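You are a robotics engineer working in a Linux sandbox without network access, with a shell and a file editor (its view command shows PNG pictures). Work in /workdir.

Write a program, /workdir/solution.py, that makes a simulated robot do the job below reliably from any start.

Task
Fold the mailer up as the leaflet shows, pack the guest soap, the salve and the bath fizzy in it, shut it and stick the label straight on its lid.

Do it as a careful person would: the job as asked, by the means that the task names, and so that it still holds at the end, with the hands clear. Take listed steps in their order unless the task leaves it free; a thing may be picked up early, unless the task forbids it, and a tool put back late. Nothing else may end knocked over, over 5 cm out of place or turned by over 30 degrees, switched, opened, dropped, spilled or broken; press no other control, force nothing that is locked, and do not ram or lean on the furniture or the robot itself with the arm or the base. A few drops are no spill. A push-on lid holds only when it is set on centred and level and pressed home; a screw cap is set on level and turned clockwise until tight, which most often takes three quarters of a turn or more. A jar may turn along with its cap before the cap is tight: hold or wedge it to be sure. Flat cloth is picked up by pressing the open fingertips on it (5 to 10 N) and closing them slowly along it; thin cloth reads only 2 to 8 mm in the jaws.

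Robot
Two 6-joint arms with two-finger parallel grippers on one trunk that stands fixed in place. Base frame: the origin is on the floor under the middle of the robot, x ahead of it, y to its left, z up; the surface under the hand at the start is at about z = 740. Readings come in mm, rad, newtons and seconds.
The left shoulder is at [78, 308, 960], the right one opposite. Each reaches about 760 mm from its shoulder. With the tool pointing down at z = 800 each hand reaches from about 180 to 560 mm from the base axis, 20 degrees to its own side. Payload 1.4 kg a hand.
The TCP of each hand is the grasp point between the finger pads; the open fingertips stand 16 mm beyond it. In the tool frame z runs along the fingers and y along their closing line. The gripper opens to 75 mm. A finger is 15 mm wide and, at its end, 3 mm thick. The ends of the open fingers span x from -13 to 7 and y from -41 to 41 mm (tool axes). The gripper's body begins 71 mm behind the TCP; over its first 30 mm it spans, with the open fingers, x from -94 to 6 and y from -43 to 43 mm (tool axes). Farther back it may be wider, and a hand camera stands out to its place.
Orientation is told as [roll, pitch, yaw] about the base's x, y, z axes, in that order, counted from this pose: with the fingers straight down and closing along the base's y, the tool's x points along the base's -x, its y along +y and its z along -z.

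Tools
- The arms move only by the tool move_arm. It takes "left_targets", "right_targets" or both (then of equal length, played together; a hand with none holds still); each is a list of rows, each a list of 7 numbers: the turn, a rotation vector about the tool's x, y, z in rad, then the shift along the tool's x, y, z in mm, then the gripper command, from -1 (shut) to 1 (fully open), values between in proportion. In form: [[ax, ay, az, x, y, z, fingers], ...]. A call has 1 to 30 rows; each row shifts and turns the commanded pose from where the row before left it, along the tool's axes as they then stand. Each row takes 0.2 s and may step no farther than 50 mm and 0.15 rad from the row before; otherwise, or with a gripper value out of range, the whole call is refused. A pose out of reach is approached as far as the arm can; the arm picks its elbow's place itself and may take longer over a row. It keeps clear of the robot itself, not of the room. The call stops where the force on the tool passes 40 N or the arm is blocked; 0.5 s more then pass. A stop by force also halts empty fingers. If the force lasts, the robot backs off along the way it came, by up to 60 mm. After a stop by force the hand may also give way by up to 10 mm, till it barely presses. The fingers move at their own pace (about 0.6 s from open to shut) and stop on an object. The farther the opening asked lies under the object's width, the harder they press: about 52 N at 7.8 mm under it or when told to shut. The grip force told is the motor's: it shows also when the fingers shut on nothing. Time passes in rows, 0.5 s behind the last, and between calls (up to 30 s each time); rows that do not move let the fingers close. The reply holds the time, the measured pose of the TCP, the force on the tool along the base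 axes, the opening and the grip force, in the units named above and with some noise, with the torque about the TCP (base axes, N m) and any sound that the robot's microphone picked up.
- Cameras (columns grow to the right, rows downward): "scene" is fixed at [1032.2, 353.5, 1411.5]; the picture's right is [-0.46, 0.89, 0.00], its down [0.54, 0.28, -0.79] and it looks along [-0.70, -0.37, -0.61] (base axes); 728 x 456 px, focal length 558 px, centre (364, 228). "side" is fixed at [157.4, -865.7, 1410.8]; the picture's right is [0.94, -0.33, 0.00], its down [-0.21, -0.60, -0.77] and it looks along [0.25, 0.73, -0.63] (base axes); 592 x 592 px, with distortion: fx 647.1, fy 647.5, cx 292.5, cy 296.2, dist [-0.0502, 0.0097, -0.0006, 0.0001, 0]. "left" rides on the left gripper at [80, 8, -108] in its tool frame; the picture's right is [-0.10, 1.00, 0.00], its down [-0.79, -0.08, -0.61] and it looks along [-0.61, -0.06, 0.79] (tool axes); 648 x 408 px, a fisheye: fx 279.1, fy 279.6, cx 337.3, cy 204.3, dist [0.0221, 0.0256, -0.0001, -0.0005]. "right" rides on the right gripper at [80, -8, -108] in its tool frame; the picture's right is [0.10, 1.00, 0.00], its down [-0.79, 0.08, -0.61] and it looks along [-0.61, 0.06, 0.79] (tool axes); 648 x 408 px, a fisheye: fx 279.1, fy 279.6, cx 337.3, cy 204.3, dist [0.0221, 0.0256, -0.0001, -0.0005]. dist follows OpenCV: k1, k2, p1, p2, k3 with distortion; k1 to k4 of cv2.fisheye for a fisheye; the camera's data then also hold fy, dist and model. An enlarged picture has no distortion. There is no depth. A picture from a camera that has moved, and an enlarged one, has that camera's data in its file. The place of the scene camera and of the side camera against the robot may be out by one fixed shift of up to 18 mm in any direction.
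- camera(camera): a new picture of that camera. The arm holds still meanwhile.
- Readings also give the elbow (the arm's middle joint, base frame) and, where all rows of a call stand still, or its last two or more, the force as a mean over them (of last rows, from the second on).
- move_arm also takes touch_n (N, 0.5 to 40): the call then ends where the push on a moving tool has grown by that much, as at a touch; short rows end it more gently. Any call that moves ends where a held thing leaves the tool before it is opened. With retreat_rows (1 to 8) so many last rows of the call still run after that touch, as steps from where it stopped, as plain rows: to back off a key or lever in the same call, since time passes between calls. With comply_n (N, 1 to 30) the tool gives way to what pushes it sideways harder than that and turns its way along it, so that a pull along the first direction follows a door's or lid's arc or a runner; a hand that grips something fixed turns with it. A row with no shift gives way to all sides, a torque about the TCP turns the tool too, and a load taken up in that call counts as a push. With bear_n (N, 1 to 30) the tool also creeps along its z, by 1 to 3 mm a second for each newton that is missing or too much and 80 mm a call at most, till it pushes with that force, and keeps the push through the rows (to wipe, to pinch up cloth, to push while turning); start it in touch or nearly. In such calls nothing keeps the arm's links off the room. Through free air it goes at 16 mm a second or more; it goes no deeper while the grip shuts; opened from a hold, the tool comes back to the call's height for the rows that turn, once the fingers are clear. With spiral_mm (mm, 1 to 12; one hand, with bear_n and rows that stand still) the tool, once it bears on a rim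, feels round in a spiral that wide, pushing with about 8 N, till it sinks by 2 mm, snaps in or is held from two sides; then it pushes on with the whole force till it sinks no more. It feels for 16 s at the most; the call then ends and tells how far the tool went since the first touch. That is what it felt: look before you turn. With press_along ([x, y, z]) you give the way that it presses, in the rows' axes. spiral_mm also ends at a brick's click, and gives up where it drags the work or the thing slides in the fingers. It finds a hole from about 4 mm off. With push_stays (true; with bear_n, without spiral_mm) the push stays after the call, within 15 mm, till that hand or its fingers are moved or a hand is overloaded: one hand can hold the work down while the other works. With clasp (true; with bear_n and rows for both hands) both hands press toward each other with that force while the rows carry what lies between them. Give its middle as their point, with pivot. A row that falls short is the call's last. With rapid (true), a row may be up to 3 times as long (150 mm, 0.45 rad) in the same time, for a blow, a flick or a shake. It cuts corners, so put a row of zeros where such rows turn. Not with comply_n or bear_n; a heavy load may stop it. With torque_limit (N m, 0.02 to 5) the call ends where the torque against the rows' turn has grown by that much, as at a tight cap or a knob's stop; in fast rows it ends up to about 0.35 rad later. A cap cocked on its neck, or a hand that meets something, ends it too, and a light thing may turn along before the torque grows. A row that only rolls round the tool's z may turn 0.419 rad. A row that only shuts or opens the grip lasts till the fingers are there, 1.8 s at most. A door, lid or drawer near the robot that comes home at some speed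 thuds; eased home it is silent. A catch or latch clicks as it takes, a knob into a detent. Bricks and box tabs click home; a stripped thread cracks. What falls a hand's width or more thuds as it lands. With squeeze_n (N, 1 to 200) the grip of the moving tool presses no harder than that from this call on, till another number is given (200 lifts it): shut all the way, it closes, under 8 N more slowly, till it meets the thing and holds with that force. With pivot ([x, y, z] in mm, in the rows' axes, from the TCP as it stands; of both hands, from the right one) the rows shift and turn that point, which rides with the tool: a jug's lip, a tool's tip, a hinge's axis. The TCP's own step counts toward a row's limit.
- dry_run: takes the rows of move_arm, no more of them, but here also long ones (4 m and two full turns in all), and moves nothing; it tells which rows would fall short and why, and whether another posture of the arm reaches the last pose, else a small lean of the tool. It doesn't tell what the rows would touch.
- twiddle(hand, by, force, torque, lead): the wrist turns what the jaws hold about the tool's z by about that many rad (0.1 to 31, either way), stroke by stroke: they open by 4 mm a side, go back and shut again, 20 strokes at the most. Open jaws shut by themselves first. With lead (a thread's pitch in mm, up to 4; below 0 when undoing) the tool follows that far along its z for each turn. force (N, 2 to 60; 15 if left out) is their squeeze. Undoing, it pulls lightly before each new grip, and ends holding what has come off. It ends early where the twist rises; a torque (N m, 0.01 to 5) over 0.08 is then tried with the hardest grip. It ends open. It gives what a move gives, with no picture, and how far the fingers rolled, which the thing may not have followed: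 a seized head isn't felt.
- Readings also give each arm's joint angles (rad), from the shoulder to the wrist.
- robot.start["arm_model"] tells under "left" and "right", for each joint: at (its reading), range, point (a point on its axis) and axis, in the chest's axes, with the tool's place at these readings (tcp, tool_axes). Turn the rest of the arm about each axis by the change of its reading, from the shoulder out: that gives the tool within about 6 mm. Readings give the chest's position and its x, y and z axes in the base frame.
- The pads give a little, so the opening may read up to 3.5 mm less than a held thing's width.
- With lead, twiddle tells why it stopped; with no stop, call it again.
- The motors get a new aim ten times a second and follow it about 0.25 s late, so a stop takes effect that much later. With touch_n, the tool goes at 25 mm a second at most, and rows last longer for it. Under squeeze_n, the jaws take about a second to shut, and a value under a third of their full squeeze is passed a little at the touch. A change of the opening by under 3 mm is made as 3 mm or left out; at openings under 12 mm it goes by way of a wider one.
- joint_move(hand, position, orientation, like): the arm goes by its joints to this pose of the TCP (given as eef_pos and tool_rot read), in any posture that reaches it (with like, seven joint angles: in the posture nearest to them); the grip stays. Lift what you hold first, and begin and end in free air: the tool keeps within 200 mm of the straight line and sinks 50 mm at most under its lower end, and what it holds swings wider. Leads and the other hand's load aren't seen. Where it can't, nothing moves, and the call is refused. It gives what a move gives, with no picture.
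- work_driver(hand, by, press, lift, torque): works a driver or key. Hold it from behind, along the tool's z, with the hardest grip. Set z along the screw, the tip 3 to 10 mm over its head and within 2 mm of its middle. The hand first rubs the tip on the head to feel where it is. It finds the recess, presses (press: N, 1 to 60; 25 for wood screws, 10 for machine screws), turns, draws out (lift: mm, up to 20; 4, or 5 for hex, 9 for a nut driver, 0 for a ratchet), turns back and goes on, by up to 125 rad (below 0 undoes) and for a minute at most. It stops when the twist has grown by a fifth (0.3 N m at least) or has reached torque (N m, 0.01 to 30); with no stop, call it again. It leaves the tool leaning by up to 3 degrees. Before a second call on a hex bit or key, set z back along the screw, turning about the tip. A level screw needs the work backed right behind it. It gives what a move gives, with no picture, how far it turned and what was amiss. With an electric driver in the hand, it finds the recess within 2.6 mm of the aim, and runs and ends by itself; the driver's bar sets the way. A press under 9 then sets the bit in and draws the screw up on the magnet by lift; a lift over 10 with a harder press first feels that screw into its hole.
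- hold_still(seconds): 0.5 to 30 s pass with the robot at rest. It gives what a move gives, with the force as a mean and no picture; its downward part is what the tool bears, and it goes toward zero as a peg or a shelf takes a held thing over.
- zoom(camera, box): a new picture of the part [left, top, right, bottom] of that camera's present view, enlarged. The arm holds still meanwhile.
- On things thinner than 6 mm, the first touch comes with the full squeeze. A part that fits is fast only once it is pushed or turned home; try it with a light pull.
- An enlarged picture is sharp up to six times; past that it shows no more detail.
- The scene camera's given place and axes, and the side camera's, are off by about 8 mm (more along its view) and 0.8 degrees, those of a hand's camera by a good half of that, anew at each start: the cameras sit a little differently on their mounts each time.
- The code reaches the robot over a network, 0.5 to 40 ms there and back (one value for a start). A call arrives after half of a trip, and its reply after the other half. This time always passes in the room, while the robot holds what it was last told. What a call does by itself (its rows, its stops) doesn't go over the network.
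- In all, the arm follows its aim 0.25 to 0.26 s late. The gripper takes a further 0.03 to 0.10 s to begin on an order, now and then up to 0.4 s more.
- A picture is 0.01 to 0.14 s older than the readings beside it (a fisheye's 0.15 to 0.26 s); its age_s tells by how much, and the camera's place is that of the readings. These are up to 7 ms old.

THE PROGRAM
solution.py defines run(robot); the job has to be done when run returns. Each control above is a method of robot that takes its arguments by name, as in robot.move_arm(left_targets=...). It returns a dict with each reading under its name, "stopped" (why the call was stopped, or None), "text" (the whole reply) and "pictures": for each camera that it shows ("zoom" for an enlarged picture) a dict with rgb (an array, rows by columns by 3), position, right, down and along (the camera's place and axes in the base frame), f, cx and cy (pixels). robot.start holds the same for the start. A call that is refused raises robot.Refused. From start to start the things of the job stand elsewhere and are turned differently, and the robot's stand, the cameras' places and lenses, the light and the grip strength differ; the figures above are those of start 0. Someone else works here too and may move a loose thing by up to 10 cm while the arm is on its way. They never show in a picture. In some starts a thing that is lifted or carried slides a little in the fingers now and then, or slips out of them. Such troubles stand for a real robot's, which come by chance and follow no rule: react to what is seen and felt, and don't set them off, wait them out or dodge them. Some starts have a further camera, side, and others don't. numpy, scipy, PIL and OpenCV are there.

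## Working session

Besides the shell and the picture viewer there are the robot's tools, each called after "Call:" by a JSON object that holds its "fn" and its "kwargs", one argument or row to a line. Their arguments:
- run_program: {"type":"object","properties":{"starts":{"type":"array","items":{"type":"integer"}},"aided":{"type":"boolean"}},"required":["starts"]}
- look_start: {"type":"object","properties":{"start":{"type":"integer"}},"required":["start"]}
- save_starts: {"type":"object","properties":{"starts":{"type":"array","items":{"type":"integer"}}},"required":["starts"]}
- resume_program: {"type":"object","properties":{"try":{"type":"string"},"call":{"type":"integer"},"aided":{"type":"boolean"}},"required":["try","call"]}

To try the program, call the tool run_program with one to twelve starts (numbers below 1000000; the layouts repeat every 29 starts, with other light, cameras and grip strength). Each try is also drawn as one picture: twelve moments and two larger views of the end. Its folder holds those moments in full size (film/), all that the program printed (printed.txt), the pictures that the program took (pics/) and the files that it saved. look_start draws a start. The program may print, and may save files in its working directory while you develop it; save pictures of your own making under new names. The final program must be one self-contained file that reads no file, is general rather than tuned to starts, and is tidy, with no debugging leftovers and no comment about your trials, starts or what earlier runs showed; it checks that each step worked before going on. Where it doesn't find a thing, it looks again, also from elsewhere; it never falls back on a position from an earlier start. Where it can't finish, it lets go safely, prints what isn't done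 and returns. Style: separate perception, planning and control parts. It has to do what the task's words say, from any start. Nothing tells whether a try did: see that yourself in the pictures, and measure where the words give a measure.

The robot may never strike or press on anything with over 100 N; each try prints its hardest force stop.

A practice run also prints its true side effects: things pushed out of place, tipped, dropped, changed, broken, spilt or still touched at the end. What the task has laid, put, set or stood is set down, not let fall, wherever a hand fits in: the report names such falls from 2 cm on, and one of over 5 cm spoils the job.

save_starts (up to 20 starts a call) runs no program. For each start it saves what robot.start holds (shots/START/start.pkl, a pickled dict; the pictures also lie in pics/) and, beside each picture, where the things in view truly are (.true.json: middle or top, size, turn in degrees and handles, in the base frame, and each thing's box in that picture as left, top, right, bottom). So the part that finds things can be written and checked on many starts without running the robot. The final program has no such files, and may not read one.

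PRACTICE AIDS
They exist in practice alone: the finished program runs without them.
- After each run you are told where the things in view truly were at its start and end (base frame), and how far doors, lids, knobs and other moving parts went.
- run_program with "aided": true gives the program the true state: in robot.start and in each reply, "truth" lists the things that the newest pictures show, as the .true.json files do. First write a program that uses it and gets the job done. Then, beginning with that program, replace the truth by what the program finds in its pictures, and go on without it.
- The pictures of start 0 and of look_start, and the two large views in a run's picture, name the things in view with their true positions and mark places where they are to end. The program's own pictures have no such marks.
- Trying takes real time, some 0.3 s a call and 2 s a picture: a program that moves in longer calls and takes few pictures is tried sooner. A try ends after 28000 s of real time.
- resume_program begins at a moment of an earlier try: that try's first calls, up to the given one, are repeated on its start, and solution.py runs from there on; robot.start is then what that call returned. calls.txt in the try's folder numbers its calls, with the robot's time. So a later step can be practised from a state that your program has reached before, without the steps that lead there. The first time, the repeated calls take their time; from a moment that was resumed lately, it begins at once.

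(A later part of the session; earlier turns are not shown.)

```bash
cd /workdir && ./py tmp/pl3.py
```

```text
 0 e155 l640 | 335 -114  -91: 26#17 | 371 -148  -97: 26#9  | 356  -95  -90: 22#23 | 385 -157  -86: 26#7  | 384 -154  -89: 26#0  | 377 -131  -90: 26#7  | 383  -30  -89: 14#36 21
 1 e270 l750 | 372  -75  -98: 25#17 | 373  -69  -92: 26#3  | 371  -68  -91: 26#36 | 370  -67  -91: 33#7  | 370  -65  -90: 44#18 | 378  -29  -89: 51#11 | 375   13  -91: 22#30 20
 2 e217 l675 | 314 -152  -99: 18#17 | 367 -178  -98: 21#3  | 349 -165  -93: 12#36 | 353 -172  -94: 20#7  | 355 -174  -91: 26#3  | 354 -145  -90: 27#7  | 382  -63  -85:  8#36 19
 3 e272 l752 | 371  -74  -98: 25#15 | 373  -61  -94: 26#3  | 372  -59  -91: 27#36 | 371  -58  -90: 32#7  | 371  -59  -90: 43#25 | 378  -29  -89: 52#11 | 375   13  -91: 22#30 17
 4 e157 l637 | 332  -76  -91: 26#15 | 373 -100  -94: 25#0  | 360  -96  -92: 26#36 | 358  -77  -86: 17#7  | 356  -85  -88: 26#3  | 377  -27  -89: 51#11 | 375   13  -91: 22#30 16
 5 e285 l765 | 342  -62  -92: 26#15 | 373  -66  -93: 26#3  | 366  -67  -90: 23#37 | 365  -68  -90: 26#0  | 364  -70  -91: 26#3  | 377  -29  -89: 50#11 | 375   13  -91: 22#30 17
 6 e 85 l565 | 195  -35  -65: 18#17 | 372  -39  -92: 26#3  | 368  -47  -97: 15#27 | 367  -16  -88: 26#7  | 367  -18  -89: 30#3  | 376   -9  -90: 49#11 | 375   13  -91: 22#30 19
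 7 e289 l750 | 371  -74  -98: 25#17 | 373  -65  -93: 26#3  | 373  -63  -91: 27#36 | 372  -63  -90: 36#2  | 372  -62  -90: 44#25 | 378  -28  -89: 52#11 | 375   13  -91: 22#30 18
 8 e 99 l579 | 229   22  -72: 24#17 | 372  -30  -95: 26#3  | 355  -26  -93: 22#42 | 359   -9  -92: 26#7  | 359  -10  -91: 31#25 | 376    1  -90: 48#11 | 375   13  -91: 21#30 17
 9 e107 l645 | 321  -61  -89: 26#17 | 373  -46  -91: 26#3  | 372  -47  -90: 29#36 | 370  -45  -90: 33#2  | 369  -44  -89: 38#3  | 377  -28  -90: 50#11 | 375   13  -91: 22#30 17
10 e100 l580 | 241    3  -76: 19#17 | 372  -55  -92: 23#0  | 353  -48  -91: 17#37 | 483   -4  -92: 24#0  | 469  -15  -91: 26#4  | 467  -16  -91: 51#7  | 376   15  -91: 21#30 17
11 e119 l599 | 292 -109  -89: 20#17 | 373  -50  -93: 26#3  | 368  -48  -92: 26#42 | 367  -48  -91: 32#2  | 365  -47  -90: 37#25 | 376  -26  -90: 50#11 | 375   13  -91: 21#30 16
12 e252 l732 | 359  -42  -95: 23#17 | 373    6  -90: 26#9  | 381    5  -88: 25#36 | 483   29  -84: 26#7  | 480   26  -89: 31#3  | 480   25  -90: 53#2  | 375   16  -91: 21#30 15
13 e 96 l576 | 277 -119  -90: 14#17 | 373  -57  -91: 26#3  | 367  -42  -96: 21#27 | 364  -41  -91: 30#2  | 364  -41  -90: 36#25 | 376  -23  -90: 49#11 | 375   13  -91: 21#30 17
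14 e274 l754 | 342  -75  -92: 26#15 | 372 -105  -95: 26#3  | 367 -105  -94: 26#0  | 363 -107  -91: 26#0  | 363 -106  -90: 27#0  | 363 -104  -90: 36#11 | 376   14  -91: 21#30 18
15 e113 l593 | 283 -106  -88: 18#17 | 371 -150  -97: 25#9  | 347 -106  -88: 11#23 | 380 -124  -77: 25#2  | 355 -152  -91: 26#25 | 354 -146  -90: 26#7  | 382  -29  -88: 14#36 17
16 e301 l781 | 347  -47  -92: 26#17 | 380  -35  -92: 26#9  | 380  -36  -90: 26#1  | 376  -35  -91: 31#7  | 375  -35  -90: 37#1  | 378  -26  -89: 43#1  | 377   11  -91: 21#30 16
17 e 55 l580 | 291 -143  -96: 14#17 | 372  -77  -97: 26#3  | 383  -65 -100: 21#42 | 387  -71  -93: 27#0  | 388  -71  -92: 26#0  | 379  -30  -89: 53#2  | 375   13  -91: 22#30 19
18 e321 l780 | 360  -59  -95: 25#15 | 399  -38  -95: 25#9  | 400  -16  -92: 25#49 | 390   -8  -89: 28#1  | 389   -8  -90: 26#1  | 394  -10  -89: 35#1  | 394    5  -90: 13#13 17
19 e129 l609 | 297  -99  -88: 23#17 | 370  -62  -90: 23#3  | 364  -44  -89: 27#42 | 526  -90  -94: 20#7  | 413 -104  -90: 26#3  | 413 -104  -90: 27#7  | 375   13  -91: 22#30 15
```

```bash
cd /workdir && sed -i 's/if self.angles\[f"{hand} outer"\] < 68:/if self.angles[f"{hand} outer"] < 62:/' src/60_job.py && python build.py exp/all.py
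```

```text
(no output)
```

Call:
{"fn": "run_program", "kwargs": {
  "starts": [1,2,3,4,6,8,10,17],
  "aided": true
}}

```text
start 1: the program ran to its end; ended at 881 s after 582 calls; force stops 0; side effects: none; picture: runs/085_start1/film.png
truly, at the start (base frame, mm): mailer middle [418.0, -62.0, 741.0], turned -76.0 degrees; guest soap middle [462.0, 316.0, 757.0], turned 133.0 degrees; mailer inside top [422.0, -61.0, 743.0], turned -76.0 degrees; salve middle [537.0, 336.0, 756.0], turned 125.0 degrees; bath fizzy middle [530.0, 417.0, 756.0], turned -50.0 degrees; label middle [507.0, -433.0, 815.0], turned -101.0 degrees; body lotion bottle middle [249.0, 666.0, 842.0], turned 0.0 degrees; body lotion bottle middle [367.0, 664.0, 842.0], turned 1.0 degrees; body lotion bottle middle [309.0, 706.0, 842.0], turned 7.0 degrees; mailer front wall middle [335.0, -82.0, 741.0], turned to 0.0 degrees (shut 90.0, open 0.0); body wash bottle middle [249.0, 668.0, 1155.0], turned 3.0 degrees; body wash bottle middle [368.0, 668.0, 1155.0], turned -3.0 degrees; body lotion bottle middle [132.0, 661.0, 842.0], turned 1.0 degrees; body lotion bottle middle [426.0, 706.0, 842.0], turned 4.0 degrees; body wash bottle middle [308.0, 713.0, 1155.0], turned -1.0 degrees; mailer left front ear middle [308.0, 35.0, 741.0], turned to -0.0 degrees (shut 90.0, open 0.0)
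truly, at the end (base frame, mm): mailer middle [379.0, 1.0, 741.0], turned -88.0 degrees; label middle [380.0, -26.0, 799.0], turned -88.0 degrees; mailer left wall top middle [377.0, 96.0, 800.0], turned to 85.5 degrees (shut 90.0, open 0.0); mailer right wall top middle [382.0, -94.0, 800.0], turned to 87.0 degrees (shut 90.0, open 0.0); mailer left outer wall middle [377.0, 99.0, 771.0], turned to 89.5 degrees (shut 90.0, open 0.0); mailer left lid wing middle [377.0, 88.0, 776.0], turned to 89.0 degrees (shut 90.0, open 0.0); mailer left inner wall middle [377.0, 92.0, 772.0], turned to 93.7 degrees (shut 90.0, open 0.0); mailer right outer wall middle [382.0, -98.0, 771.0], turned to 89.5 degrees (shut 90.0, open 0.0); mailer right inner wall middle [382.0, -91.0, 771.0], turned to 92.3 degrees (shut 90.0, open 0.0); mailer left back ear middle [408.0, 97.0, 769.0], turned to 89.5 degrees (shut 90.0, open 0.0); mailer right lid wing middle [382.0, -86.0, 776.0], turned to 91.4 degrees (shut 90.0, open 0.0); gift order tray middle [504.0, 352.0, 747.0], turned 130.0 degrees; mailer right back ear middle [413.0, -93.0, 769.0], turned to 89.5 degrees (shut 90.0, open 0.0); label feeder middle [544.0, -441.0, 777.0], turned -101.0 degrees; mailer lid middle [380.0, 1.0, 797.0], turned to 91.1 degrees (shut 90.0, open 0.0); mailer front wall middle [322.0, -1.0, 770.0], turned to 89.1 degrees (shut 90.0, open 0.0)
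truly, parts that move: mailer front wall turns from 90 (shut) to 0 (open) degrees: 0 at the start, 0 to 95.8 on the way, 89.1 at the end; mailer left front ear turns from 90 (shut) to 0 (open) degrees: -0 at the start, -0 to 141.5 on the way, 89.5 at the end; mailer right front ear turns from 90 (shut) to 0 (open) degrees: -0 at the start, -0 to 152.4 on the way, 89.5 at the end; mailer right inner wall turns from 90 (shut) to 0 (open) degrees: 0 at the start, -1.1 to 100.6 on the way, 92.3 at the end; mailer right wall top turns from 90 (shut) to 0 (open) degrees: 0 at the start, -1.7 to 99.3 on the way, 87 at the end; mailer left inner wall turns from 90 (shut) to 0 (open) degrees: 0 at the start, -2.1 to 109.4 on the way, 93.7 at the end; mailer right outer wall turns from 90 (shut) to 0 (open) degrees: -0 at the start, -5.4 to 90.4 on the way, 89.5 at the end; mailer left wall top turns from 90 (shut) to 0 (open) degrees: 0 at the start, -2.6 to 99.3 on the way, 85.5 at the end

start 2: the program ran to its end; ended at 870 s after 586 calls; force stops 0; side effects: wj label is still touched; wj mailer left roll is still touched; picture: runs/085_start2/film.png
truly, at the start (base frame, mm): mailer middle [387.0, -167.0, 741.0], turned -59.0 degrees; guest soap middle [347.0, 208.0, 757.0], turned 61.0 degrees; mailer inside top [390.0, -165.0, 743.0], turned -59.0 degrees; salve middle [388.0, 142.0, 756.0], turned 53.0 degrees; bath fizzy middle [463.0, 173.0, 756.0], turned -122.0 degrees; label middle [478.0, -509.0, 815.0], turned -128.0 degrees; mailer front wall middle [314.0, -211.0, 741.0], turned to 0.0 degrees (shut 90.0, open 0.0); mailer right front ear middle [377.0, -313.0, 741.0], turned to -0.0 degrees (shut 90.0, open 0.0); mailer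 left inner wall middle [287.0, -3.0, 741.0], turned to 0.0 degrees (shut 90.0, open 0.0); mailer left front ear middle [252.0, -108.0, 741.0], turned to -0.0 degrees (shut 90.0, open 0.0); mailer right outer wall middle [453.0, -276.0, 741.0], turned to -0.0 degrees (shut 90.0, open 0.0); mailer left wall top middle [303.0, -30.0, 741.0], turned to 0.0 degrees (shut 90.0, open 0.0); mailer back wall middle [460.0, -122.0, 741.0], turned to -0.0 degrees (shut 90.0, open 0.0); mailer left outer wall middle [320.0, -58.0, 741.0], turned to -0.0 degrees (shut 90.0, open 0.0); mailer right wall top middle [470.0, -303.0, 741.0], turned to 0.0 degrees (shut 90.0, open 0.0); mailer right back ear middle [521.0, -225.0, 741.0], turned to 0.0 degrees (shut 90.0, open 0.0)
truly, at the end (base frame, mm): mailer middle [385.0, -69.0, 741.0], turned -83.0 degrees; label middle [389.0, -93.0, 812.0], turned -81.0 degrees; mailer lid middle [385.0, -69.0, 797.0], turned to 91.1 degrees (shut 90.0, open 0.0); mailer back wall middle [440.0, -62.0, 771.0], turned to 91.3 degrees (shut 90.0, open 0.0); mailer front wall middle [329.0, -76.0, 770.0], turned to 89.1 degrees (shut 90.0, open 0.0); mailer tuck flap middle [332.0, -76.0, 769.0], turned to 88.5 degrees (shut 90.0, open 0.0); mailer right lid wing middle [396.0, -155.0, 776.0], turned to 90.7 degrees (shut 90.0, open 0.0); mailer right wall top middle [397.0, -163.0, 799.0], turned to 91.4 degrees (shut 90.0, open 0.0); mailer right inner wall middle [397.0, -160.0, 771.0], turned to 87.9 degrees (shut 90.0, open 0.0); mailer right outer wall middle [397.0, -167.0, 771.0], turned to 89.5 degrees (shut 90.0, open 0.0); mailer left lid wing middle [374.0, 18.0, 776.0], turned to 89.0 degrees (shut 90.0, open 0.0); mailer left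 wall top middle [373.0, 25.0, 800.0], turned to 84.7 degrees (shut 90.0, open 0.0); mailer left inner wall middle [374.0, 22.0, 772.0], turned to 94.5 degrees (shut 90.0, open 0.0); mailer right front ear middle [365.0, -167.0, 770.0], turned to 89.5 degrees (shut 90.0, open 0.0); mailer left outer wall middle [373.0, 29.0, 771.0], turned to 89.6 degrees (shut 90.0, open 0.0); gift order tray middle [394.0, 182.0, 747.0], turned 59.0 degrees
truly, parts that move: mailer front wall turns from 90 (shut) to 0 (open) degrees: 0 at the start, 0 to 97.3 on the way, 89.1 at the end; mailer right front ear turns from 90 (shut) to 0 (open) degrees: -0 at the start, -0 to 153.2 on the way, 89.5 at the end; mailer left inner wall turns from 90 (shut) to 0 (open) degrees: 0 at the start, -2.6 to 110 on the way, 94.5 at the end; mailer left front ear turns from 90 (shut) to 0 (open) degrees: -0 at the start, -1.1 to 137.4 on the way, 89.5 at the end; mailer right outer wall turns from 90 (shut) to 0 (open) degrees: -0 at the start, -5.1 to 90.4 on the way, 89.5 at the end; mailer left wall top turns from 90 (shut) to 0 (open) degrees: 0 at the start, -3.4 to 86.2 on the way, 84.7 at the end; mailer back wall turns from 90 (shut) to 0 (open) degrees: -0 at the start, -0 to 91.3 on the way, 91.3 at the end; mailer left outer wall turns from 90 (shut) to 0 (open) degrees: -0 at the start, -9.9 to 90.3 on the way, 89.6 at the end

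start 3: the program ran to its end; ended at 396 s after 252 calls; force stops 1, the hardest at 49 N; side effects: wj mailer left front ear is still touched; wj mailer right side is still touched; wj mailer right inner is still touched; picture: runs/085_start3/film.png
truly, at the start (base frame, mm): mailer middle [417.0, -44.0, 741.0], turned -102.0 degrees; guest soap middle [525.0, 282.0, 757.0], turned 115.0 degrees; mailer inside top [420.0, -45.0, 743.0], turned -102.0 degrees; salve middle [602.0, 278.0, 756.0], turned 107.0 degrees; bath fizzy middle [620.0, 357.0, 756.0], turned -68.0 degrees; label middle [502.0, -438.0, 815.0], turned -72.0 degrees; body wash bottle middle [249.0, 667.0, 1155.0], turned 3.0 degrees; body wash bottle middle [368.0, 668.0, 1155.0], turned -3.0 degrees; body lotion bottle middle [249.0, 666.0, 842.0], turned 0.0 degrees; body wash bottle middle [309.0, 713.0, 1155.0], turned -1.0 degrees; body lotion bottle middle [132.0, 661.0, 842.0], turned 1.0 degrees; body lotion bottle middle [367.0, 664.0, 842.0], turned 1.0 degrees; body lotion bottle middle [310.0, 706.0, 842.0], turned 7.0 degrees; body wash bottle middle [426.0, 713.0, 1155.0], turned 7.0 degrees; body wash bottle middle [485.0, 672.0, 1155.0], turned 0.0 degrees; body lotion bottle middle [74.0, 706.0, 842.0], turned 5.0 degrees
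truly, at the end (base frame, mm): mailer middle [374.0, -47.0, 741.0], turned -87.0 degrees; guest soap middle [525.0, 282.0, 757.0], turned 115.0 degrees; mailer inside top [378.0, -46.0, 743.0], turned -87.0 degrees; salve middle [602.0, 278.0, 756.0], turned 107.0 degrees; bath fizzy middle [620.0, 357.0, 756.0], turned -68.0 degrees; label middle [502.0, -438.0, 815.0], turned -72.0 degrees; mailer right wall top middle [378.0, -127.0, 800.0], turned to 40.8 degrees (shut 90.0, open 0.0); mailer right inner wall middle [376.0, -96.0, 798.0], turned to 41.5 degrees (shut 90.0, open 0.0); mailer left outer wall middle [368.0, 81.0, 742.0], turned to 0.7 degrees (shut 90.0, open 0.0); mailer left front ear middle [321.0, 45.0, 778.0], turned to 93.1 degrees (shut 90.0, open 0.0); mailer right front ear middle [324.0, -128.0, 775.0], turned to 131.2 degrees (shut 90.0, open 0.0); mailer right outer wall middle [378.0, -137.0, 770.0], turned to 104.7 degrees (shut 90.0, open 0.0); mailer left back ear middle [419.0, 56.0, 778.0], turned to 76.4 degrees (shut 90.0, open 0.0); mailer left wall top middle [366.0, 113.0, 742.0], turned to 0.2 degrees (shut 90.0, open 0.0); mailer right back ear middle [430.0, -126.0, 776.0], turned to 122.2 degrees (shut 90.0, open 0.0); mailer front wall middle [303.0, -50.0, 767.0], turned to 60.8 degrees (shut 90.0, open 0.0)
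truly, parts that move: mailer right inner wall turns from 90 (shut) to 0 (open) degrees: 0 at the start, -1.1 to 41.5 on the way, 41.5 at the end; mailer right wall top turns from 90 (shut) to 0 (open) degrees: 0 at the start, -1.7 to 40.8 on the way, 40.8 at the end; mailer right front ear turns from 90 (shut) to 0 (open) degrees: -0 at the start, -0 to 153.1 on the way, 131.2 at the end; mailer right outer wall turns from 90 (shut) to 0 (open) degrees: -0 at the start, -5.2 to 104.7 on the way, 104.7 at the end; mailer right back ear turns from 90 (shut) to 0 (open) degrees: 0 at the start, 0 to 136.3 on the way, 122.2 at the end; mailer left front ear turns from 90 (shut) to 0 (open) degrees: -0 at the start, -0.7 to 142.1 on the way, 93.1 at the end; mailer left inner wall turns from 90 (shut) to 0 (open) degrees: 0 at the start, 0 to 0.1 on the way, 0.1 at the end; mailer left wall top turns from 90 (shut) to 0 (open) degrees: 0 at the start, -0.1 to 0.2 on the way, 0.2 at the end

start 4: the program ran to its end; ended at 839 s after 555 calls; force stops 0; side effects: wj mailer flap is still touched; wj mailer left dust is still touched; picture: runs/085_start4/film.png
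truly, at the start (base frame, mm): mailer middle [323.0, -90.0, 741.0], turned -118.0 degrees; guest soap middle [416.0, 209.0, 757.0], turned 154.0 degrees; mailer inside top [326.0, -92.0, 743.0], turned -118.0 degrees; salve middle [478.0, 255.0, 756.0], turned 146.0 degrees; bath fizzy middle [443.0, 328.0, 756.0], turned -29.0 degrees; label middle [447.0, -443.0, 815.0], turned -106.0 degrees; mailer back wall middle [398.0, -130.0, 741.0], turned to -0.0 degrees (shut 90.0, open 0.0); mailer right back ear middle [340.0, -235.0, 741.0], turned to 0.0 degrees (shut 90.0, open 0.0); mailer right outer wall middle [262.0, -202.0, 741.0], turned to -0.0 degrees (shut 90.0, open 0.0); mailer right lid wing middle [422.0, -266.0, 741.0], turned to 0.0 degrees (shut 90.0, open 0.0); mailer lid middle [472.0, -170.0, 741.0], turned to -0.0 degrees (shut 90.0, open 0.0); gift order tray middle [442.0, 257.0, 747.0], turned 151.0 degrees; mailer left inner wall middle [413.0, 79.0, 741.0], turned to 0.0 degrees (shut 90.0, open 0.0); mailer right wall top middle [247.0, -231.0, 741.0], turned to 0.0 degrees (shut 90.0, open 0.0); mailer left front ear middle [305.0, 55.0, 741.0], turned to -0.0 degrees (shut 90.0, open 0.0); mailer left wall top middle [398.0, 51.0, 741.0], turned to 0.0 degrees (shut 90.0, open 0.0)
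truly, at the end (base frame, mm): mailer middle [377.0, 2.0, 742.0], turned -91.0 degrees; guest soap middle [377.0, 0.0, 755.0], turned 179.0 degrees; mailer inside top [381.0, 2.0, 743.0], turned -91.0 degrees; salve middle [385.0, 54.0, 754.0], turned 161.0 degrees; bath fizzy middle [386.0, -56.0, 754.0], turned -105.0 degrees; label middle [447.0, -443.0, 815.0], turned -106.0 degrees; mailer left lid wing middle [416.0, 88.0, 856.0], turned to 91.1 degrees (shut 90.0, open 0.0); mailer left wall top middle [379.0, 97.0, 800.0], turned to 84.8 degrees (shut 90.0, open 0.0); mailer tuck flap middle [412.0, 1.0, 916.0], turned to 75.2 degrees (shut 90.0, open 0.0); mailer left inner wall middle [379.0, 93.0, 772.0], turned to 94.5 degrees (shut 90.0, open 0.0); mailer left outer wall middle [379.0, 101.0, 771.0], turned to 89.5 degrees (shut 90.0, open 0.0); mailer left back ear middle [411.0, 97.0, 769.0], turned to 89.5 degrees (shut 90.0, open 0.0); mailer left front ear middle [347.0, 98.0, 769.0], turned to 89.5 degrees (shut 90.0, open 0.0); mailer lid middle [436.0, 1.0, 854.0], turned to -0.9 degrees (shut 90.0, open 0.0); mailer right lid wing middle [413.0, -85.0, 856.0], turned to 91.3 degrees (shut 90.0, open 0.0); mailer back wall middle [434.0, 1.0, 771.0], turned to 89.5 degrees (shut 90.0, open 0.0)
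truly, parts that move: mailer back wall turns from 90 (shut) to 0 (open) degrees: -0 at the start, -0 to 89.6 on the way, 89.5 at the end; mailer right back ear turns from 90 (shut) to 0 (open) degrees: 0 at the start, 0 to 137 on the way, 89.5 at the end; mailer right outer wall turns from 90 (shut) to 0 (open) degrees: -0 at the start, -7.1 to 90.4 on the way, 89.5 at the end; mailer right lid wing turns from 90 (shut) to 0 (open) degrees: 0 at the start, -4.2 to 165 on the way, 91.3 at the end; mailer lid turns from 90 (shut) to 0 (open) degrees: -0 at the start, -1.1 to 8.4 on the way, -0.9 at the end; mailer left inner wall turns from 90 (shut) to 0 (open) degrees: 0 at the start, -2.2 to 110.4 on the way, 94.5 at the end; mailer right wall top turns from 90 (shut) to 0 (open) degrees: 0 at the start, -2.4 to 99.3 on the way, 88.9 at the end; mailer left front ear turns from 90 (shut) to 0 (open) degrees: -0 at the start, -0 to 140.9 on the way, 89.5 at the end

start 6: the program ran to its end; ended at 181 s after 139 calls; force stops 0; side effects: none; picture: runs/085_start6/film.png
truly, at the start (base frame, mm): mailer middle [226.0, -90.0, 741.0], turned -100.0 degrees; guest soap middle [346.0, 340.0, 757.0], turned 126.0 degrees; mailer inside top [230.0, -91.0, 743.0], turned -100.0 degrees; salve middle [423.0, 350.0, 756.0], turned 118.0 degrees; bath fizzy middle [427.0, 431.0, 756.0], turned -57.0 degrees; label middle [388.0, -433.0, 815.0], turned -60.0 degrees; mailer back wall middle [311.0, -105.0, 741.0], turned to -0.0 degrees (shut 90.0, open 0.0); mailer lid middle [393.0, -119.0, 741.0], turned to -0.0 degrees (shut 90.0, open 0.0); mailer left back ear middle [330.0, 13.0, 741.0], turned to 0.0 degrees (shut 90.0, open 0.0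); mailer left lid wing middle [413.0, -13.0, 741.0], turned to 0.0 degrees (shut 90.0, open 0.0); mailer right back ear middle [289.0, -223.0, 741.0], turned to 0.0 degrees (shut 90.0, open 0.0); mailer left outer wall middle [248.0, 35.0, 741.0], turned to -0.0 degrees (shut 90.0, open 0.0); mailer right lid wing middle [376.0, -226.0, 741.0], turned to 0.0 degrees (shut 90.0, open 0.0); mailer tuck flap middle [472.0, -133.0, 741.0], turned to -0.0 degrees (shut 90.0, open 0.0); mailer left wall top middle [254.0, 67.0, 741.0], turned to 0.0 degrees (shut 90.0, open 0.0); mailer left inner wall middle [259.0, 99.0, 741.0], turned to 0.0 degrees (shut 90.0, open 0.0)
truly, at the end (base frame, mm): mailer middle [250.0, -113.0, 742.0], turned -82.0 degrees; guest soap middle [346.0, 340.0, 757.0], turned 126.0 degrees; mailer inside top [254.0, -112.0, 743.0], turned -82.0 degrees; salve middle [423.0, 350.0, 756.0], turned 118.0 degrees; bath fizzy middle [427.0, 431.0, 756.0], turned -57.0 degrees; label middle [388.0, -433.0, 815.0], turned -60.0 degrees; mailer right inner wall middle [275.0, -302.0, 742.0], turned to 0.0 degrees (shut 90.0, open 0.0); mailer right wall top middle [271.0, -271.0, 742.0], turned to -0.0 degrees (shut 90.0, open 0.0); label feeder middle [421.0, -413.0, 777.0], turned -60.0 degrees; mailer right outer wall middle [267.0, -239.0, 742.0], turned to 0.0 degrees (shut 90.0, open 0.0); gift order tray middle [393.0, 370.0, 747.0], turned 123.0 degrees; mailer right back ear middle [349.0, -220.0, 742.0], turned to 0.0 degrees (shut 90.0, open 0.0); mailer right front ear middle [182.0, -242.0, 742.0], turned to 0.0 degrees (shut 90.0, open 0.0); mailer right lid wing middle [433.0, -197.0, 742.0], turned to 0.0 degrees (shut 90.0, open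 0.0); mailer left inner wall middle [225.0, 77.0, 742.0], turned to 0.0 degrees (shut 90.0, open 0.0); mailer back wall middle [335.0, -101.0, 742.0], turned to -0.0 degrees (shut 90.0, open 0.0)
truly, parts that move: mailer back wall turns from 90 (shut) to 0 (open) degrees: -0 at the start, -0 to -0 on the way, -0 at the end; mailer lid turns from 90 (shut) to 0 (open) degrees: -0 at the start, -0 to -0 on the way, -0 at the end; mailer left back ear turns from 90 (shut) to 0 (open) degrees: 0 at the start, 0 to 0 on the way, 0 at the end; mailer left lid wing turns from 90 (shut) to 0 (open) degrees: 0 at the start, 0 to 0 on the way, 0 at the end; mailer right back ear turns from 90 (shut) to 0 (open) degrees: 0 at the start, 0 to 0 on the way, 0 at the end; mailer left outer wall turns from 90 (shut) to 0 (open) degrees: -0 at the start, -0 to -0 on the way, 0 at the end; mailer right lid wing turns from 90 (shut) to 0 (open) degrees: 0 at the start, 0 to 0 on the way, 0 at the end; mailer tuck flap turns from 90 (shut) to 0 (open) degrees: -0 at the start, -0 to -0 on the way, -0 at the end

start 8: the program ran to its end; ended at 873 s after 586 calls; force stops 0; side effects: none; picture: runs/085_start8/film.png
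truly, at the start (base frame, mm): mailer middle [267.0, -109.0, 741.0], turned -61.0 degrees; guest soap middle [313.0, 368.0, 757.0], turned 83.0 degrees; mailer inside top [270.0, -107.0, 743.0], turned -61.0 degrees; salve middle [376.0, 323.0, 756.0], turned 75.0 degrees; bath fizzy middle [434.0, 380.0, 756.0], turned -100.0 degrees; label middle [429.0, -409.0, 815.0], turned -63.0 degrees; mailer left outer wall middle [206.0, 3.0, 741.0], turned to -0.0 degrees (shut 90.0, open 0.0); mailer back wall middle [342.0, -68.0, 741.0], turned to -0.0 degrees (shut 90.0, open 0.0); gift order tray middle [367.0, 358.0, 747.0], turned 80.0 degrees; mailer left back ear middle [283.0, 36.0, 741.0], turned to 0.0 degrees (shut 90.0, open 0.0); mailer front wall middle [192.0, -150.0, 741.0], turned to 0.0 degrees (shut 90.0, open 0.0); mailer left wall top middle [190.0, 31.0, 741.0], turned to 0.0 degrees (shut 90.0, open 0.0); mailer left lid wing middle [364.0, 68.0, 741.0], turned to 0.0 degrees (shut 90.0, open 0.0); mailer left front ear middle [136.0, -45.0, 741.0], turned to -0.0 degrees (shut 90.0, open 0.0); mailer left inner wall middle [175.0, 59.0, 741.0], turned to 0.0 degrees (shut 90.0, open 0.0); mailer lid middle [416.0, -28.0, 741.0], turned to -0.0 degrees (shut 90.0, open 0.0)
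truly, at the end (base frame, mm): mailer middle [387.0, 9.0, 741.0], turned -86.0 degrees; label middle [388.0, -17.0, 799.0], turned -86.0 degrees; gift order tray middle [367.0, 358.0, 747.0], turned 80.0 degrees; label feeder middle [463.0, -391.0, 777.0], turned -63.0 degrees; mailer left wall top middle [381.0, 104.0, 800.0], turned to 84.5 degrees (shut 90.0, open 0.0); mailer left front ear middle [349.0, 101.0, 770.0], turned to 89.5 degrees (shut 90.0, open 0.0); mailer left outer wall middle [380.0, 107.0, 771.0], turned to 89.5 degrees (shut 90.0, open 0.0); mailer right wall top middle [393.0, -86.0, 800.0], turned to 85.6 degrees (shut 90.0, open 0.0); mailer left inner wall middle [381.0, 100.0, 772.0], turned to 94.8 degrees (shut 90.0, open 0.0); mailer left lid wing middle [381.0, 96.0, 776.0], turned to 89.3 degrees (shut 90.0, open 0.0); mailer right front ear middle [361.0, -88.0, 770.0], turned to 89.5 degrees (shut 90.0, open 0.0); mailer right outer wall middle [394.0, -90.0, 771.0], turned to 89.5 degrees (shut 90.0, open 0.0); mailer right inner wall middle [393.0, -83.0, 772.0], turned to 93.6 degrees (shut 90.0, open 0.0); mailer right lid wing middle [393.0, -78.0, 776.0], turned to 90.0 degrees (shut 90.0, open 0.0); mailer lid middle [387.0, 9.0, 797.0], turned to 91.1 degrees (shut 90.0, open 0.0); mailer front wall middle [330.0, 5.0, 770.0], turned to 89.1 degrees (shut 90.0, open 0.0)
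truly, parts that move: mailer left outer wall turns from 90 (shut) to 0 (open) degrees: -0 at the start, -11.9 to 90.2 on the way, 89.5 at the end; mailer back wall turns from 90 (shut) to 0 (open) degrees: -0 at the start, -0 to 91.3 on the way, 91.3 at the end; mailer left back ear turns from 90 (shut) to 0 (open) degrees: 0 at the start, 0 to 128.6 on the way, 89.5 at the end; mailer front wall turns from 90 (shut) to 0 (open) degrees: 0 at the start, 0 to 101.4 on the way, 89.1 at the end; mailer left wall top turns from 90 (shut) to 0 (open) degrees: 0 at the start, -4.1 to 86 on the way, 84.5 at the end; mailer left lid wing turns from 90 (shut) to 0 (open) degrees: 0 at the start, 0 to 166.5 on the way, 89.3 at the end; mailer left front ear turns from 90 (shut) to 0 (open) degrees: -0 at the start, -1.1 to 143.7 on the way, 89.5 at the end; mailer left inner wall turns from 90 (shut) to 0 (open) degrees: 0 at the start, -3.3 to 111 on the way, 94.8 at the end

start 10: the program ran to its end; ended at 145 s after 113 calls; force stops 0; side effects: none; picture: runs/085_start10/film.png
truly, at the start (base frame, mm): mailer middle [268.0, -75.0, 741.0], turned -61.0 degrees; guest soap middle [346.0, 281.0, 757.0], turned 123.0 degrees; mailer inside top [271.0, -73.0, 743.0], turned -61.0 degrees; salve middle [423.0, 288.0, 756.0], turned 115.0 degrees; bath fizzy middle [430.0, 369.0, 756.0], turned -60.0 degrees; label middle [373.0, -353.0, 815.0], turned -110.0 degrees; mailer right outer wall middle [329.0, -187.0, 741.0], turned to -0.0 degrees (shut 90.0, open 0.0); mailer back wall middle [343.0, -34.0, 741.0], turned to -0.0 degrees (shut 90.0, open 0.0); mailer right back ear middle [399.0, -139.0, 741.0], turned to 0.0 degrees (shut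 90.0, open 0.0); mailer right wall top middle [345.0, -215.0, 741.0], turned to 0.0 degrees (shut 90.0, open 0.0); mailer left back ear middle [284.0, 70.0, 741.0], turned to 0.0 degrees (shut 90.0, open 0.0); mailer left lid wing middle [365.0, 102.0, 741.0], turned to 0.0 degrees (shut 90.0, open 0.0); mailer front wall middle [193.0, -116.0, 741.0], turned to 0.0 degrees (shut 90.0, open 0.0); mailer right front ear middle [252.0, -221.0, 741.0], turned to -0.0 degrees (shut 90.0, open 0.0); mailer right inner wall middle [360.0, -243.0, 741.0], turned to 0.0 degrees (shut 90.0, open 0.0); mailer left inner wall middle [175.0, 93.0, 741.0], turned to 0.0 degrees (shut 90.0, open 0.0)
truly, at the end (base frame, mm): mailer middle [286.0, -62.0, 742.0], turned -82.0 degrees; guest soap middle [346.0, 281.0, 757.0], turned 123.0 degrees; mailer inside top [290.0, -62.0, 743.0], turned -82.0 degrees; salve middle [423.0, 288.0, 756.0], turned 115.0 degrees; bath fizzy middle [430.0, 369.0, 756.0], turned -60.0 degrees; label middle [373.0, -353.0, 815.0], turned -110.0 degrees; label feeder middle [409.0, -366.0, 777.0], turned -110.0 degrees; mailer right inner wall middle [313.0, -252.0, 742.0], turned to 0.0 degrees (shut 90.0, open 0.0); mailer right wall top middle [309.0, -220.0, 742.0], turned to -0.0 degrees (shut 90.0, open 0.0); gift order tray middle [393.0, 309.0, 747.0], turned 120.0 degrees; mailer right outer wall middle [304.0, -188.0, 742.0], turned to 0.0 degrees (shut 90.0, open 0.0); mailer right front ear middle [220.0, -193.0, 742.0], turned to 0.0 degrees (shut 90.0, open 0.0); mailer right back ear middle [386.0, -169.0, 742.0], turned to 0.0 degrees (shut 90.0, open 0.0); mailer left inner wall middle [259.0, 128.0, 742.0], turned to 0.0 degrees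 (shut 90.0, open 0.0); mailer left wall top middle [264.0, 96.0, 742.0], turned to -0.0 degrees (shut 90.0, open 0.0); mailer right lid wing middle [470.0, -146.0, 742.0], turned to 0.0 degrees (shut 90.0, open 0.0)
truly, parts that move: mailer right outer wall turns from 90 (shut) to 0 (open) degrees: -0 at the start, -0 to -0 on the way, 0 at the end; mailer back wall turns from 90 (shut) to 0 (open) degrees: -0 at the start, -0 to -0 on the way, -0 at the end; mailer right back ear turns from 90 (shut) to 0 (open) degrees: 0 at the start, 0 to 0 on the way, 0 at the end; mailer right wall top turns from 90 (shut) to 0 (open) degrees: 0 at the start, 0 to 0 on the way, -0 at the end; mailer left back ear turns from 90 (shut) to 0 (open) degrees: 0 at the start, 0 to 0 on the way, 0 at the end; mailer left lid wing turns from 90 (shut) to 0 (open) degrees: 0 at the start, 0 to 0 on the way, 0 at the end; mailer front wall turns from 90 (shut) to 0 (open) degrees: 0 at the start, 0 to 0 on the way, 0 at the end; mailer right front ear turns from 90 (shut) to 0 (open) degrees: -0 at the start, -0 to -0 on the way, 0 at the end

start 17: the program ran to its end; ended at 522 s after 350 calls; force stops 0; side effects: wj mailer right side is still touched; wj mailer right inner is still touched; picture: runs/085_start17/film.png
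truly, at the start (base frame, mm): mailer middle [214.0, -201.0, 741.0], turned -112.0 degrees; guest soap middle [220.0, 176.0, 757.0], turned 135.0 degrees; mailer inside top [217.0, -203.0, 743.0], turned -112.0 degrees; salve middle [294.0, 199.0, 756.0], turned 127.0 degrees; bath fizzy middle [284.0, 279.0, 756.0], turned -48.0 degrees; label middle [432.0, -520.0, 815.0], turned -56.0 degrees; mailer left inner wall middle [285.0, -24.0, 741.0], turned to 0.0 degrees (shut 90.0, open 0.0); mailer left wall top middle [273.0, -53.0, 741.0], turned to 0.0 degrees (shut 90.0, open 0.0); mailer left outer wall middle [261.0, -83.0, 741.0], turned to -0.0 degrees (shut 90.0, open 0.0); mailer left front ear middle [180.0, -59.0, 741.0], turned to -0.0 degrees (shut 90.0, open 0.0); mailer back wall middle [293.0, -233.0, 741.0], turned to -0.0 degrees (shut 90.0, open 0.0); gift order tray middle [261.0, 213.0, 747.0], turned 132.0 degrees; mailer lid middle [371.0, -265.0, 741.0], turned to -0.0 degrees (shut 90.0, open 0.0); mailer right back ear middle [247.0, -344.0, 741.0], turned to 0.0 degrees (shut 90.0, open 0.0); mailer left back ear middle [337.0, -122.0, 741.0], turned to 0.0 degrees (shut 90.0, open 0.0); mailer right lid wing middle [331.0, -366.0, 741.0], turned to 0.0 degrees (shut 90.0, open 0.0)
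truly, at the end (base frame, mm): mailer middle [364.0, -88.0, 745.0], turned -93.0 degrees; guest soap middle [220.0, 176.0, 757.0], turned 135.0 degrees; mailer inside top [368.0, -89.0, 747.0], turned -93.0 degrees; salve middle [294.0, 199.0, 756.0], turned 127.0 degrees; bath fizzy middle [284.0, 279.0, 756.0], turned -48.0 degrees; label middle [432.0, -520.0, 815.0], turned -56.0 degrees; mailer right front ear middle [323.0, -182.0, 775.0], turned to 89.5 degrees (shut 90.0, open 0.0); mailer right inner wall middle [359.0, -181.0, 776.0], turned to 102.5 degrees (shut 90.0, open 0.0); mailer right outer wall middle [358.0, -187.0, 774.0], turned to 89.7 degrees (shut 90.0, open 0.0); mailer left wall top middle [368.0, 6.0, 805.0], turned to 75.6 degrees (shut 90.0, open 0.0); mailer right wall top middle [358.0, -184.0, 803.0], turned to 77.9 degrees (shut 90.0, open 0.0); mailer left inner wall middle [369.0, 3.0, 777.0], turned to 103.5 degrees (shut 90.0, open 0.0); mailer left outer wall middle [369.0, 10.0, 775.0], turned to 89.6 degrees (shut 90.0, open 0.0); mailer left front ear middle [334.0, 8.0, 776.0], turned to 89.5 degrees (shut 90.0, open 0.0); mailer right back ear middle [394.0, -186.0, 775.0], turned to 89.5 degrees (shut 90.0, open 0.0); mailer left back ear middle [404.0, 4.0, 777.0], turned to 89.5 degrees (shut 90.0, open 0.0)
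truly, parts that move: mailer left inner wall turns from 90 (shut) to 0 (open) degrees: 0 at the start, -2 to 110.5 on the way, 103.5 at the end; mailer left wall top turns from 90 (shut) to 0 (open) degrees: 0 at the start, -2.6 to 80.2 on the way, 75.6 at the end; mailer left outer wall turns from 90 (shut) to 0 (open) degrees: -0 at the start, -7 to 90.4 on the way, 89.6 at the end; mailer left front ear turns from 90 (shut) to 0 (open) degrees: -0 at the start, -0 to 138.9 on the way, 89.5 at the end; mailer back wall turns from 90 (shut) to 0 (open) degrees: -0 at the start, -0 to 86.4 on the way, 86 at the end; mailer lid turns from 90 (shut) to 0 (open) degrees: -0 at the start, -1.8 to 7.9 on the way, -1.5 at the end; mailer right back ear turns from 90 (shut) to 0 (open) degrees: 0 at the start, 0 to 138.7 on the way, 89.5 at the end; mailer left back ear turns from 90 (shut) to 0 (open) degrees: 0 at the start, 0 to 125.3 on the way, 89.5 at the end
```

```bash
cd /workdir && ./s.sh 3
```

```text
17:15
--- runs/085_start1
    fit stuck label 5.0,-1.5,0.5,0.0
===== end call 582
FINISHED
--- runs/085_start10
    plan_place walls 286,-65,-82 (-38) -> 372,-58,-91 (24) 2.6s
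FAILED raise_walls the lid's flap is out of reach
#109 t132 at L(-371,56,220) F(1,4,1) g0.0 R(243,-28,218) F(-1,1,-2) g0.0 |  | off -0,-0,-0 z1 tilt0
--- runs/085_start17
   !![334] left hand out of reach, approached as far as the arm can: row 4 (row 4: the arm would meet the other arm; short by 5.0 mm and 0.0 rad)
   !![336] left hand out of reach, approached as far as the arm can: row 2 (row 2: the arm would meet the other arm; short by 4.0 mm and 0.0 rad)
   !![338] left hand out of reach, approached as far as the arm can: row 1 (row 1: the arm would meet the other arm; short by 9.0 mm and 0.017 rad)
   !![340] left hand out of reach, approached as far as the arm can: row 1 (row 1: the arm would meet the other arm; short by 12.0 mm and 0.035 rad)
   !![342] left hand out of reach, approached as far as the arm can: row 1 (row 1: the arm would meet the other arm; short by 14.0 mm and 0.035 rad)
   !![346] left hand out of reach, approached as far as the arm can: row 1 (row 1: the arm would meet the other arm; short by 24.0 mm and 0.052 rad)
FAILED lock_sides an arm was held up (out of reach)
#346 t522 at L(-95,-10,71) F(3,2,0) g0.0 R(95,-21,24) F(-0,-1,0) g8.6 |  | off -0,-0,0 z4 tilt1
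--- runs/085_start2
   !![582] right hand out of reach, approached as far as the arm can: row 9 (row 9: the arm would meet the robot's body; short by 4.0 mm and 0.0 rad)
   !![582] right hand out of reach, approached as far as the arm can: row 9 (row 9: the arm would meet the robot's body; short by 4.0 mm and 0.0 rad)
FAILED stick_label an arm was held up (out of reach)
#582 t870 at L(13,28,58) F(-2,-4,10) g0.0 R(3,-42,83) F(-1,6,10) g11.2 |  | off -3,-1,-0 z0 tilt0
--- runs/085_start3
   !![248] stopped in row 23 (right hand): the force on the tool passed its limit at 49 N (the readings are from after the stop); the commanded pose is now the measured o
   !![248] stopped in row 23 (right hand): the force on the tool passed its limit at 49 N (the readings are from after the stop); the commanded pose is now the measured one
FAILED fold_right_side an arm was held up (stopped in row 23 (right hand): the force on the tool passed its limit at 49 N (the readings are from after the stop); the commanded pose is now the measured
#248 t396 at L(-100,4,8) F(-0,0,3) g0.6 R(62,-11,55) F(7,-3,18) g33.6 | rt=41 ri=41 lfe=93 rfe=131 ro=105 rbe=122 | off -7,6,2 z0 tilt0
--- runs/085_start4
   !![359] right hand out of reach, approached as far as the arm can: row 1 (row 1: the arm would meet the robot's body; short by 4.0 mm and 0.0 rad)
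   !![361] right hand out of reach, approached as far as the arm can: row 1 (row 1: the arm would meet the robot's body; short by 6.0 mm and 0.035 rad)
   !![363] right hand out of reach, approached as far as the arm can: row 1 (row 1: the arm would meet the robot's body; short by 6.0 mm and 0.017 rad)
   !! refused joint_move it found no way there; nothing moved
   !![550] stopped in row 9 (left hand): the arm was blocked (arm near the other arm); the commanded pose is now the measured one
   !![550] stopped in row 9 (left hand): the arm was blocked (arm near the other arm); the commanded pose is now the measured one
FAILED shut_lid an arm was held up (stopped in row 9 (left hand): the arm was blocked (arm near the other arm); the commanded pose is now the measured one)
#550 t839 at L(-87,29,101) F(-1,-1,0) g2.1 R(38,49,196) F(-4,3,4) g59.7 | tuck=75 | off -0,-0,0 z1 tilt0
--- runs/085_start6
    plan_place walls 249,-91,-83 (-41) -> 374,-15,-90 (26) 2.5s
FAILED raise_walls the lid's flap is out of reach
#135 t168 at L(-392,92,218) F(0,0,-3) g0.0 R(223,11,219) F(0,3,1) g0.0 |  | off 1,1,1 z1 tilt0
--- runs/085_start8
   !![104] left hand out of reach, approached as far as the arm can: row 15 (row 15: the arm would meet the robot's body; short by 4.0 mm and 0.0 rad)
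   !![106] left hand out of reach, approached as far as the arm can: row 2 (row 2: the arm would meet the robot's body; short by 12.0 mm and 0.0 rad)
    fit stuck label 5.0,-8.0,-0.0,0.0
===== end call 586
FINISHED
```

```bash
cd /workdir
./lg.sh 085 1 stick_label; ./lg.sh 085 8 stick_label;  ./lg.sh 085 2 stick_label; ls runs/085_start1/film | tail -4
```

```text
===== stick_label call 534
    find_label {'label': '504,-429,-101'}
    find_label {'label': '504,-429,-102'}
    plan_label (22.0, (24, -30, 0), (30, -30, 0))
    plan_label (22.0, (24, -10, 0), (30, -10, 0))
    plan_label (22.0, (24, 10, 180), (30, 10, 180))
    fit label 0.0,-1.0,-0.5,0.0
#547 peel_label R(420,81,158) F(0,2,-3) g0.2 | off -1,-2,0
#554   observe stick_label right 378,3,-89 moved 1,-2,0  ERR 2.2,-0.5,0.0  1.0s
    fit held label -1.9,0.4,0.7,-5.2
#561 stick_label R(17,-12,115) F(0,0,2) g0.2 | off -2,0,0
#562 stick_label R(17,-32,76) F(8,-2,7) g0.2 | off -2,0,0
#564 stick_label L(16,26,58) F(0,3,11) g0.0 | off -2,0,0
#565 stick_label R(16,-71,70) F(-2,1,0) g12.2 | off -2,0,0
#566 stick_label R(16,-76,109) F(-6,2,-3) g12.2 | off -2,0,0
#569 stick_label L(20,-32,69) F(0,0,-2) g0.0 | off -2,0,0
#570 stick_label L(20,-32,110) F(-1,0,-4) g0.0 | off -2,0,0
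#576   observe stick_label None 379,4,-88 moved -1,1,0 lid=87(91)   1.1s
    fit stuck label 5.0,-1.5,0.5,0.0
===== end call 582
FINISHED
===== stick_label call 525
    find_label {'label': '429,-411,-61'}
    find_label {'label': '430,-411,-63'}
    plan_label ((6.374814280604068), (30, 30, 180), (36, 30, 180))
    plan_label ((-6.6896323642310165), (30, 30, 180), (24, 30, 180))
    plan_label (22.0, (24, 10, 180), (30, 10, 180))
#541 face_label_hand R(88,-83,89) F(0,1,-3) g0.0 | off -1,9,4
#547   observe face_label_hand None 392,8,-86 moved -2,12,4  ERR -1.2,3.2,0.1  1.4s
    plan_label ((16.98394915830527), (30, 30, 180), (36, 30, 180))
    plan_label ((-3.77323721824666), (30, 30, 180), (24, 30, 180))
    plan_label (22.0, (24, 0, 180), (30, 0, 180))
    fit label 1.0,0.0,0.0,0.0
#551 peel_label R(449,-16,151) F(2,0,-3) g0.3 | off 1,-3,0
#558   observe stick_label right 388,5,-86 moved 3,-4,0    1.4s
    fit held label -2.3,3.0,-0.0,-6.0
#565 stick_label R(35,-7,118) F(2,-2,4) g0.3 | off -2,1,0
#566 stick_label R(33,-35,73) F(-1,1,4) g0.3 
#568 stick_label L(18,27,59) F(-5,-5,12) g0.0 
#569 stick_label R(35,-78,71) F(1,1,-2) g12.1 
#570 stick_label R(34,-82,113) F(-1,1,-5) g12.1 
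#573 stick_label L(20,-30,69) F(-2,-2,-2) g0.0 
#574 stick_label L(20,-31,107) F(0,1,-2) g0.0 
#580   observe stick_label None 393,7,-86 moved -1,5,0 lid=82(91) ERR -0.5,5.5,-0.0  1.6s
    fit stuck label 5.0,-8.0,-0.0,0.0
===== end call 586
FINISHED
===== stick_label call 551
    find_label {'label': '474,-508,-127'}
    find_label {'label': '475,-509,-128'}
    plan_label ((20.33664851522328), (24, -40, 0), (24, -40, 0))
    plan_label (22.0, (24, -30, 0), (24, -30, 0))
    plan_label (22.0, (24, 0, 0), (30, 0, 0))
    fit label 2.0,-3.5,-1.0,0.0
#564 peel_label R(414,15,154) F(2,0,-4) g0.2 | off -2,-4,0
#571   observe stick_label right 382,-70,-83 moved 1,-3,0  ERR 2.9,1.2,0.0 
    fit held label -0.0,-0.0,-0.0,-4.5
#578 stick_label R(11,-15,111) F(-1,0,1) g0.2 | off -3,-1,0
#579 stick_label R(10,-28,86) F(2,-1,12) g0.2 | off -3,-1,0
#581 stick_label L(13,29,58) F(-3,-1,9) g0.0 | off -3,-1,0
   !![582] right hand out of reach, approached as far as the arm can: row 9 (row 9: the arm would meet the robot's body; short by 4.0 mm and 0.0 rad)
FAILED stick_label an arm was held up (out of reach)
#582 at L(13,28,58) F(-2,-4,10) g0.0 R(3,-42,83) F(-1,6,10) g11.2 | off -3,-1,0
08_561s.png
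09_671s.png
10_788s.png
11_881s.png
```

```bash
cd /workdir && cat > tmp/lastviews.py <<'E'
from vw import *
# lastviews.py run_start [n] [cols] [w] [tag]: last n saved views
out=[]
with open('runs/'+sys.argv[1]+'/views.pkl','rb') as f:
    while True:
        try: x=pickle.load(f)
        except EOFError: break
        if len(sys.argv)<6 or sys.argv[5] in x['tag']: out=(out+[x])[-int(sys.argv[2]):]
print([(x['n'],x['cam']) for x in out])
montage([cv2.imdecode(x['rgb'],1)*x['gain'] for x in out],int(sys.argv[3]),int(sys.argv[4]))
E
./py tmp/lastviews.py 085_start1 4 2 500
```

```text
[(578, 'scene'), (579, 'right'), (580, 'left'), (581, 'side')]
```

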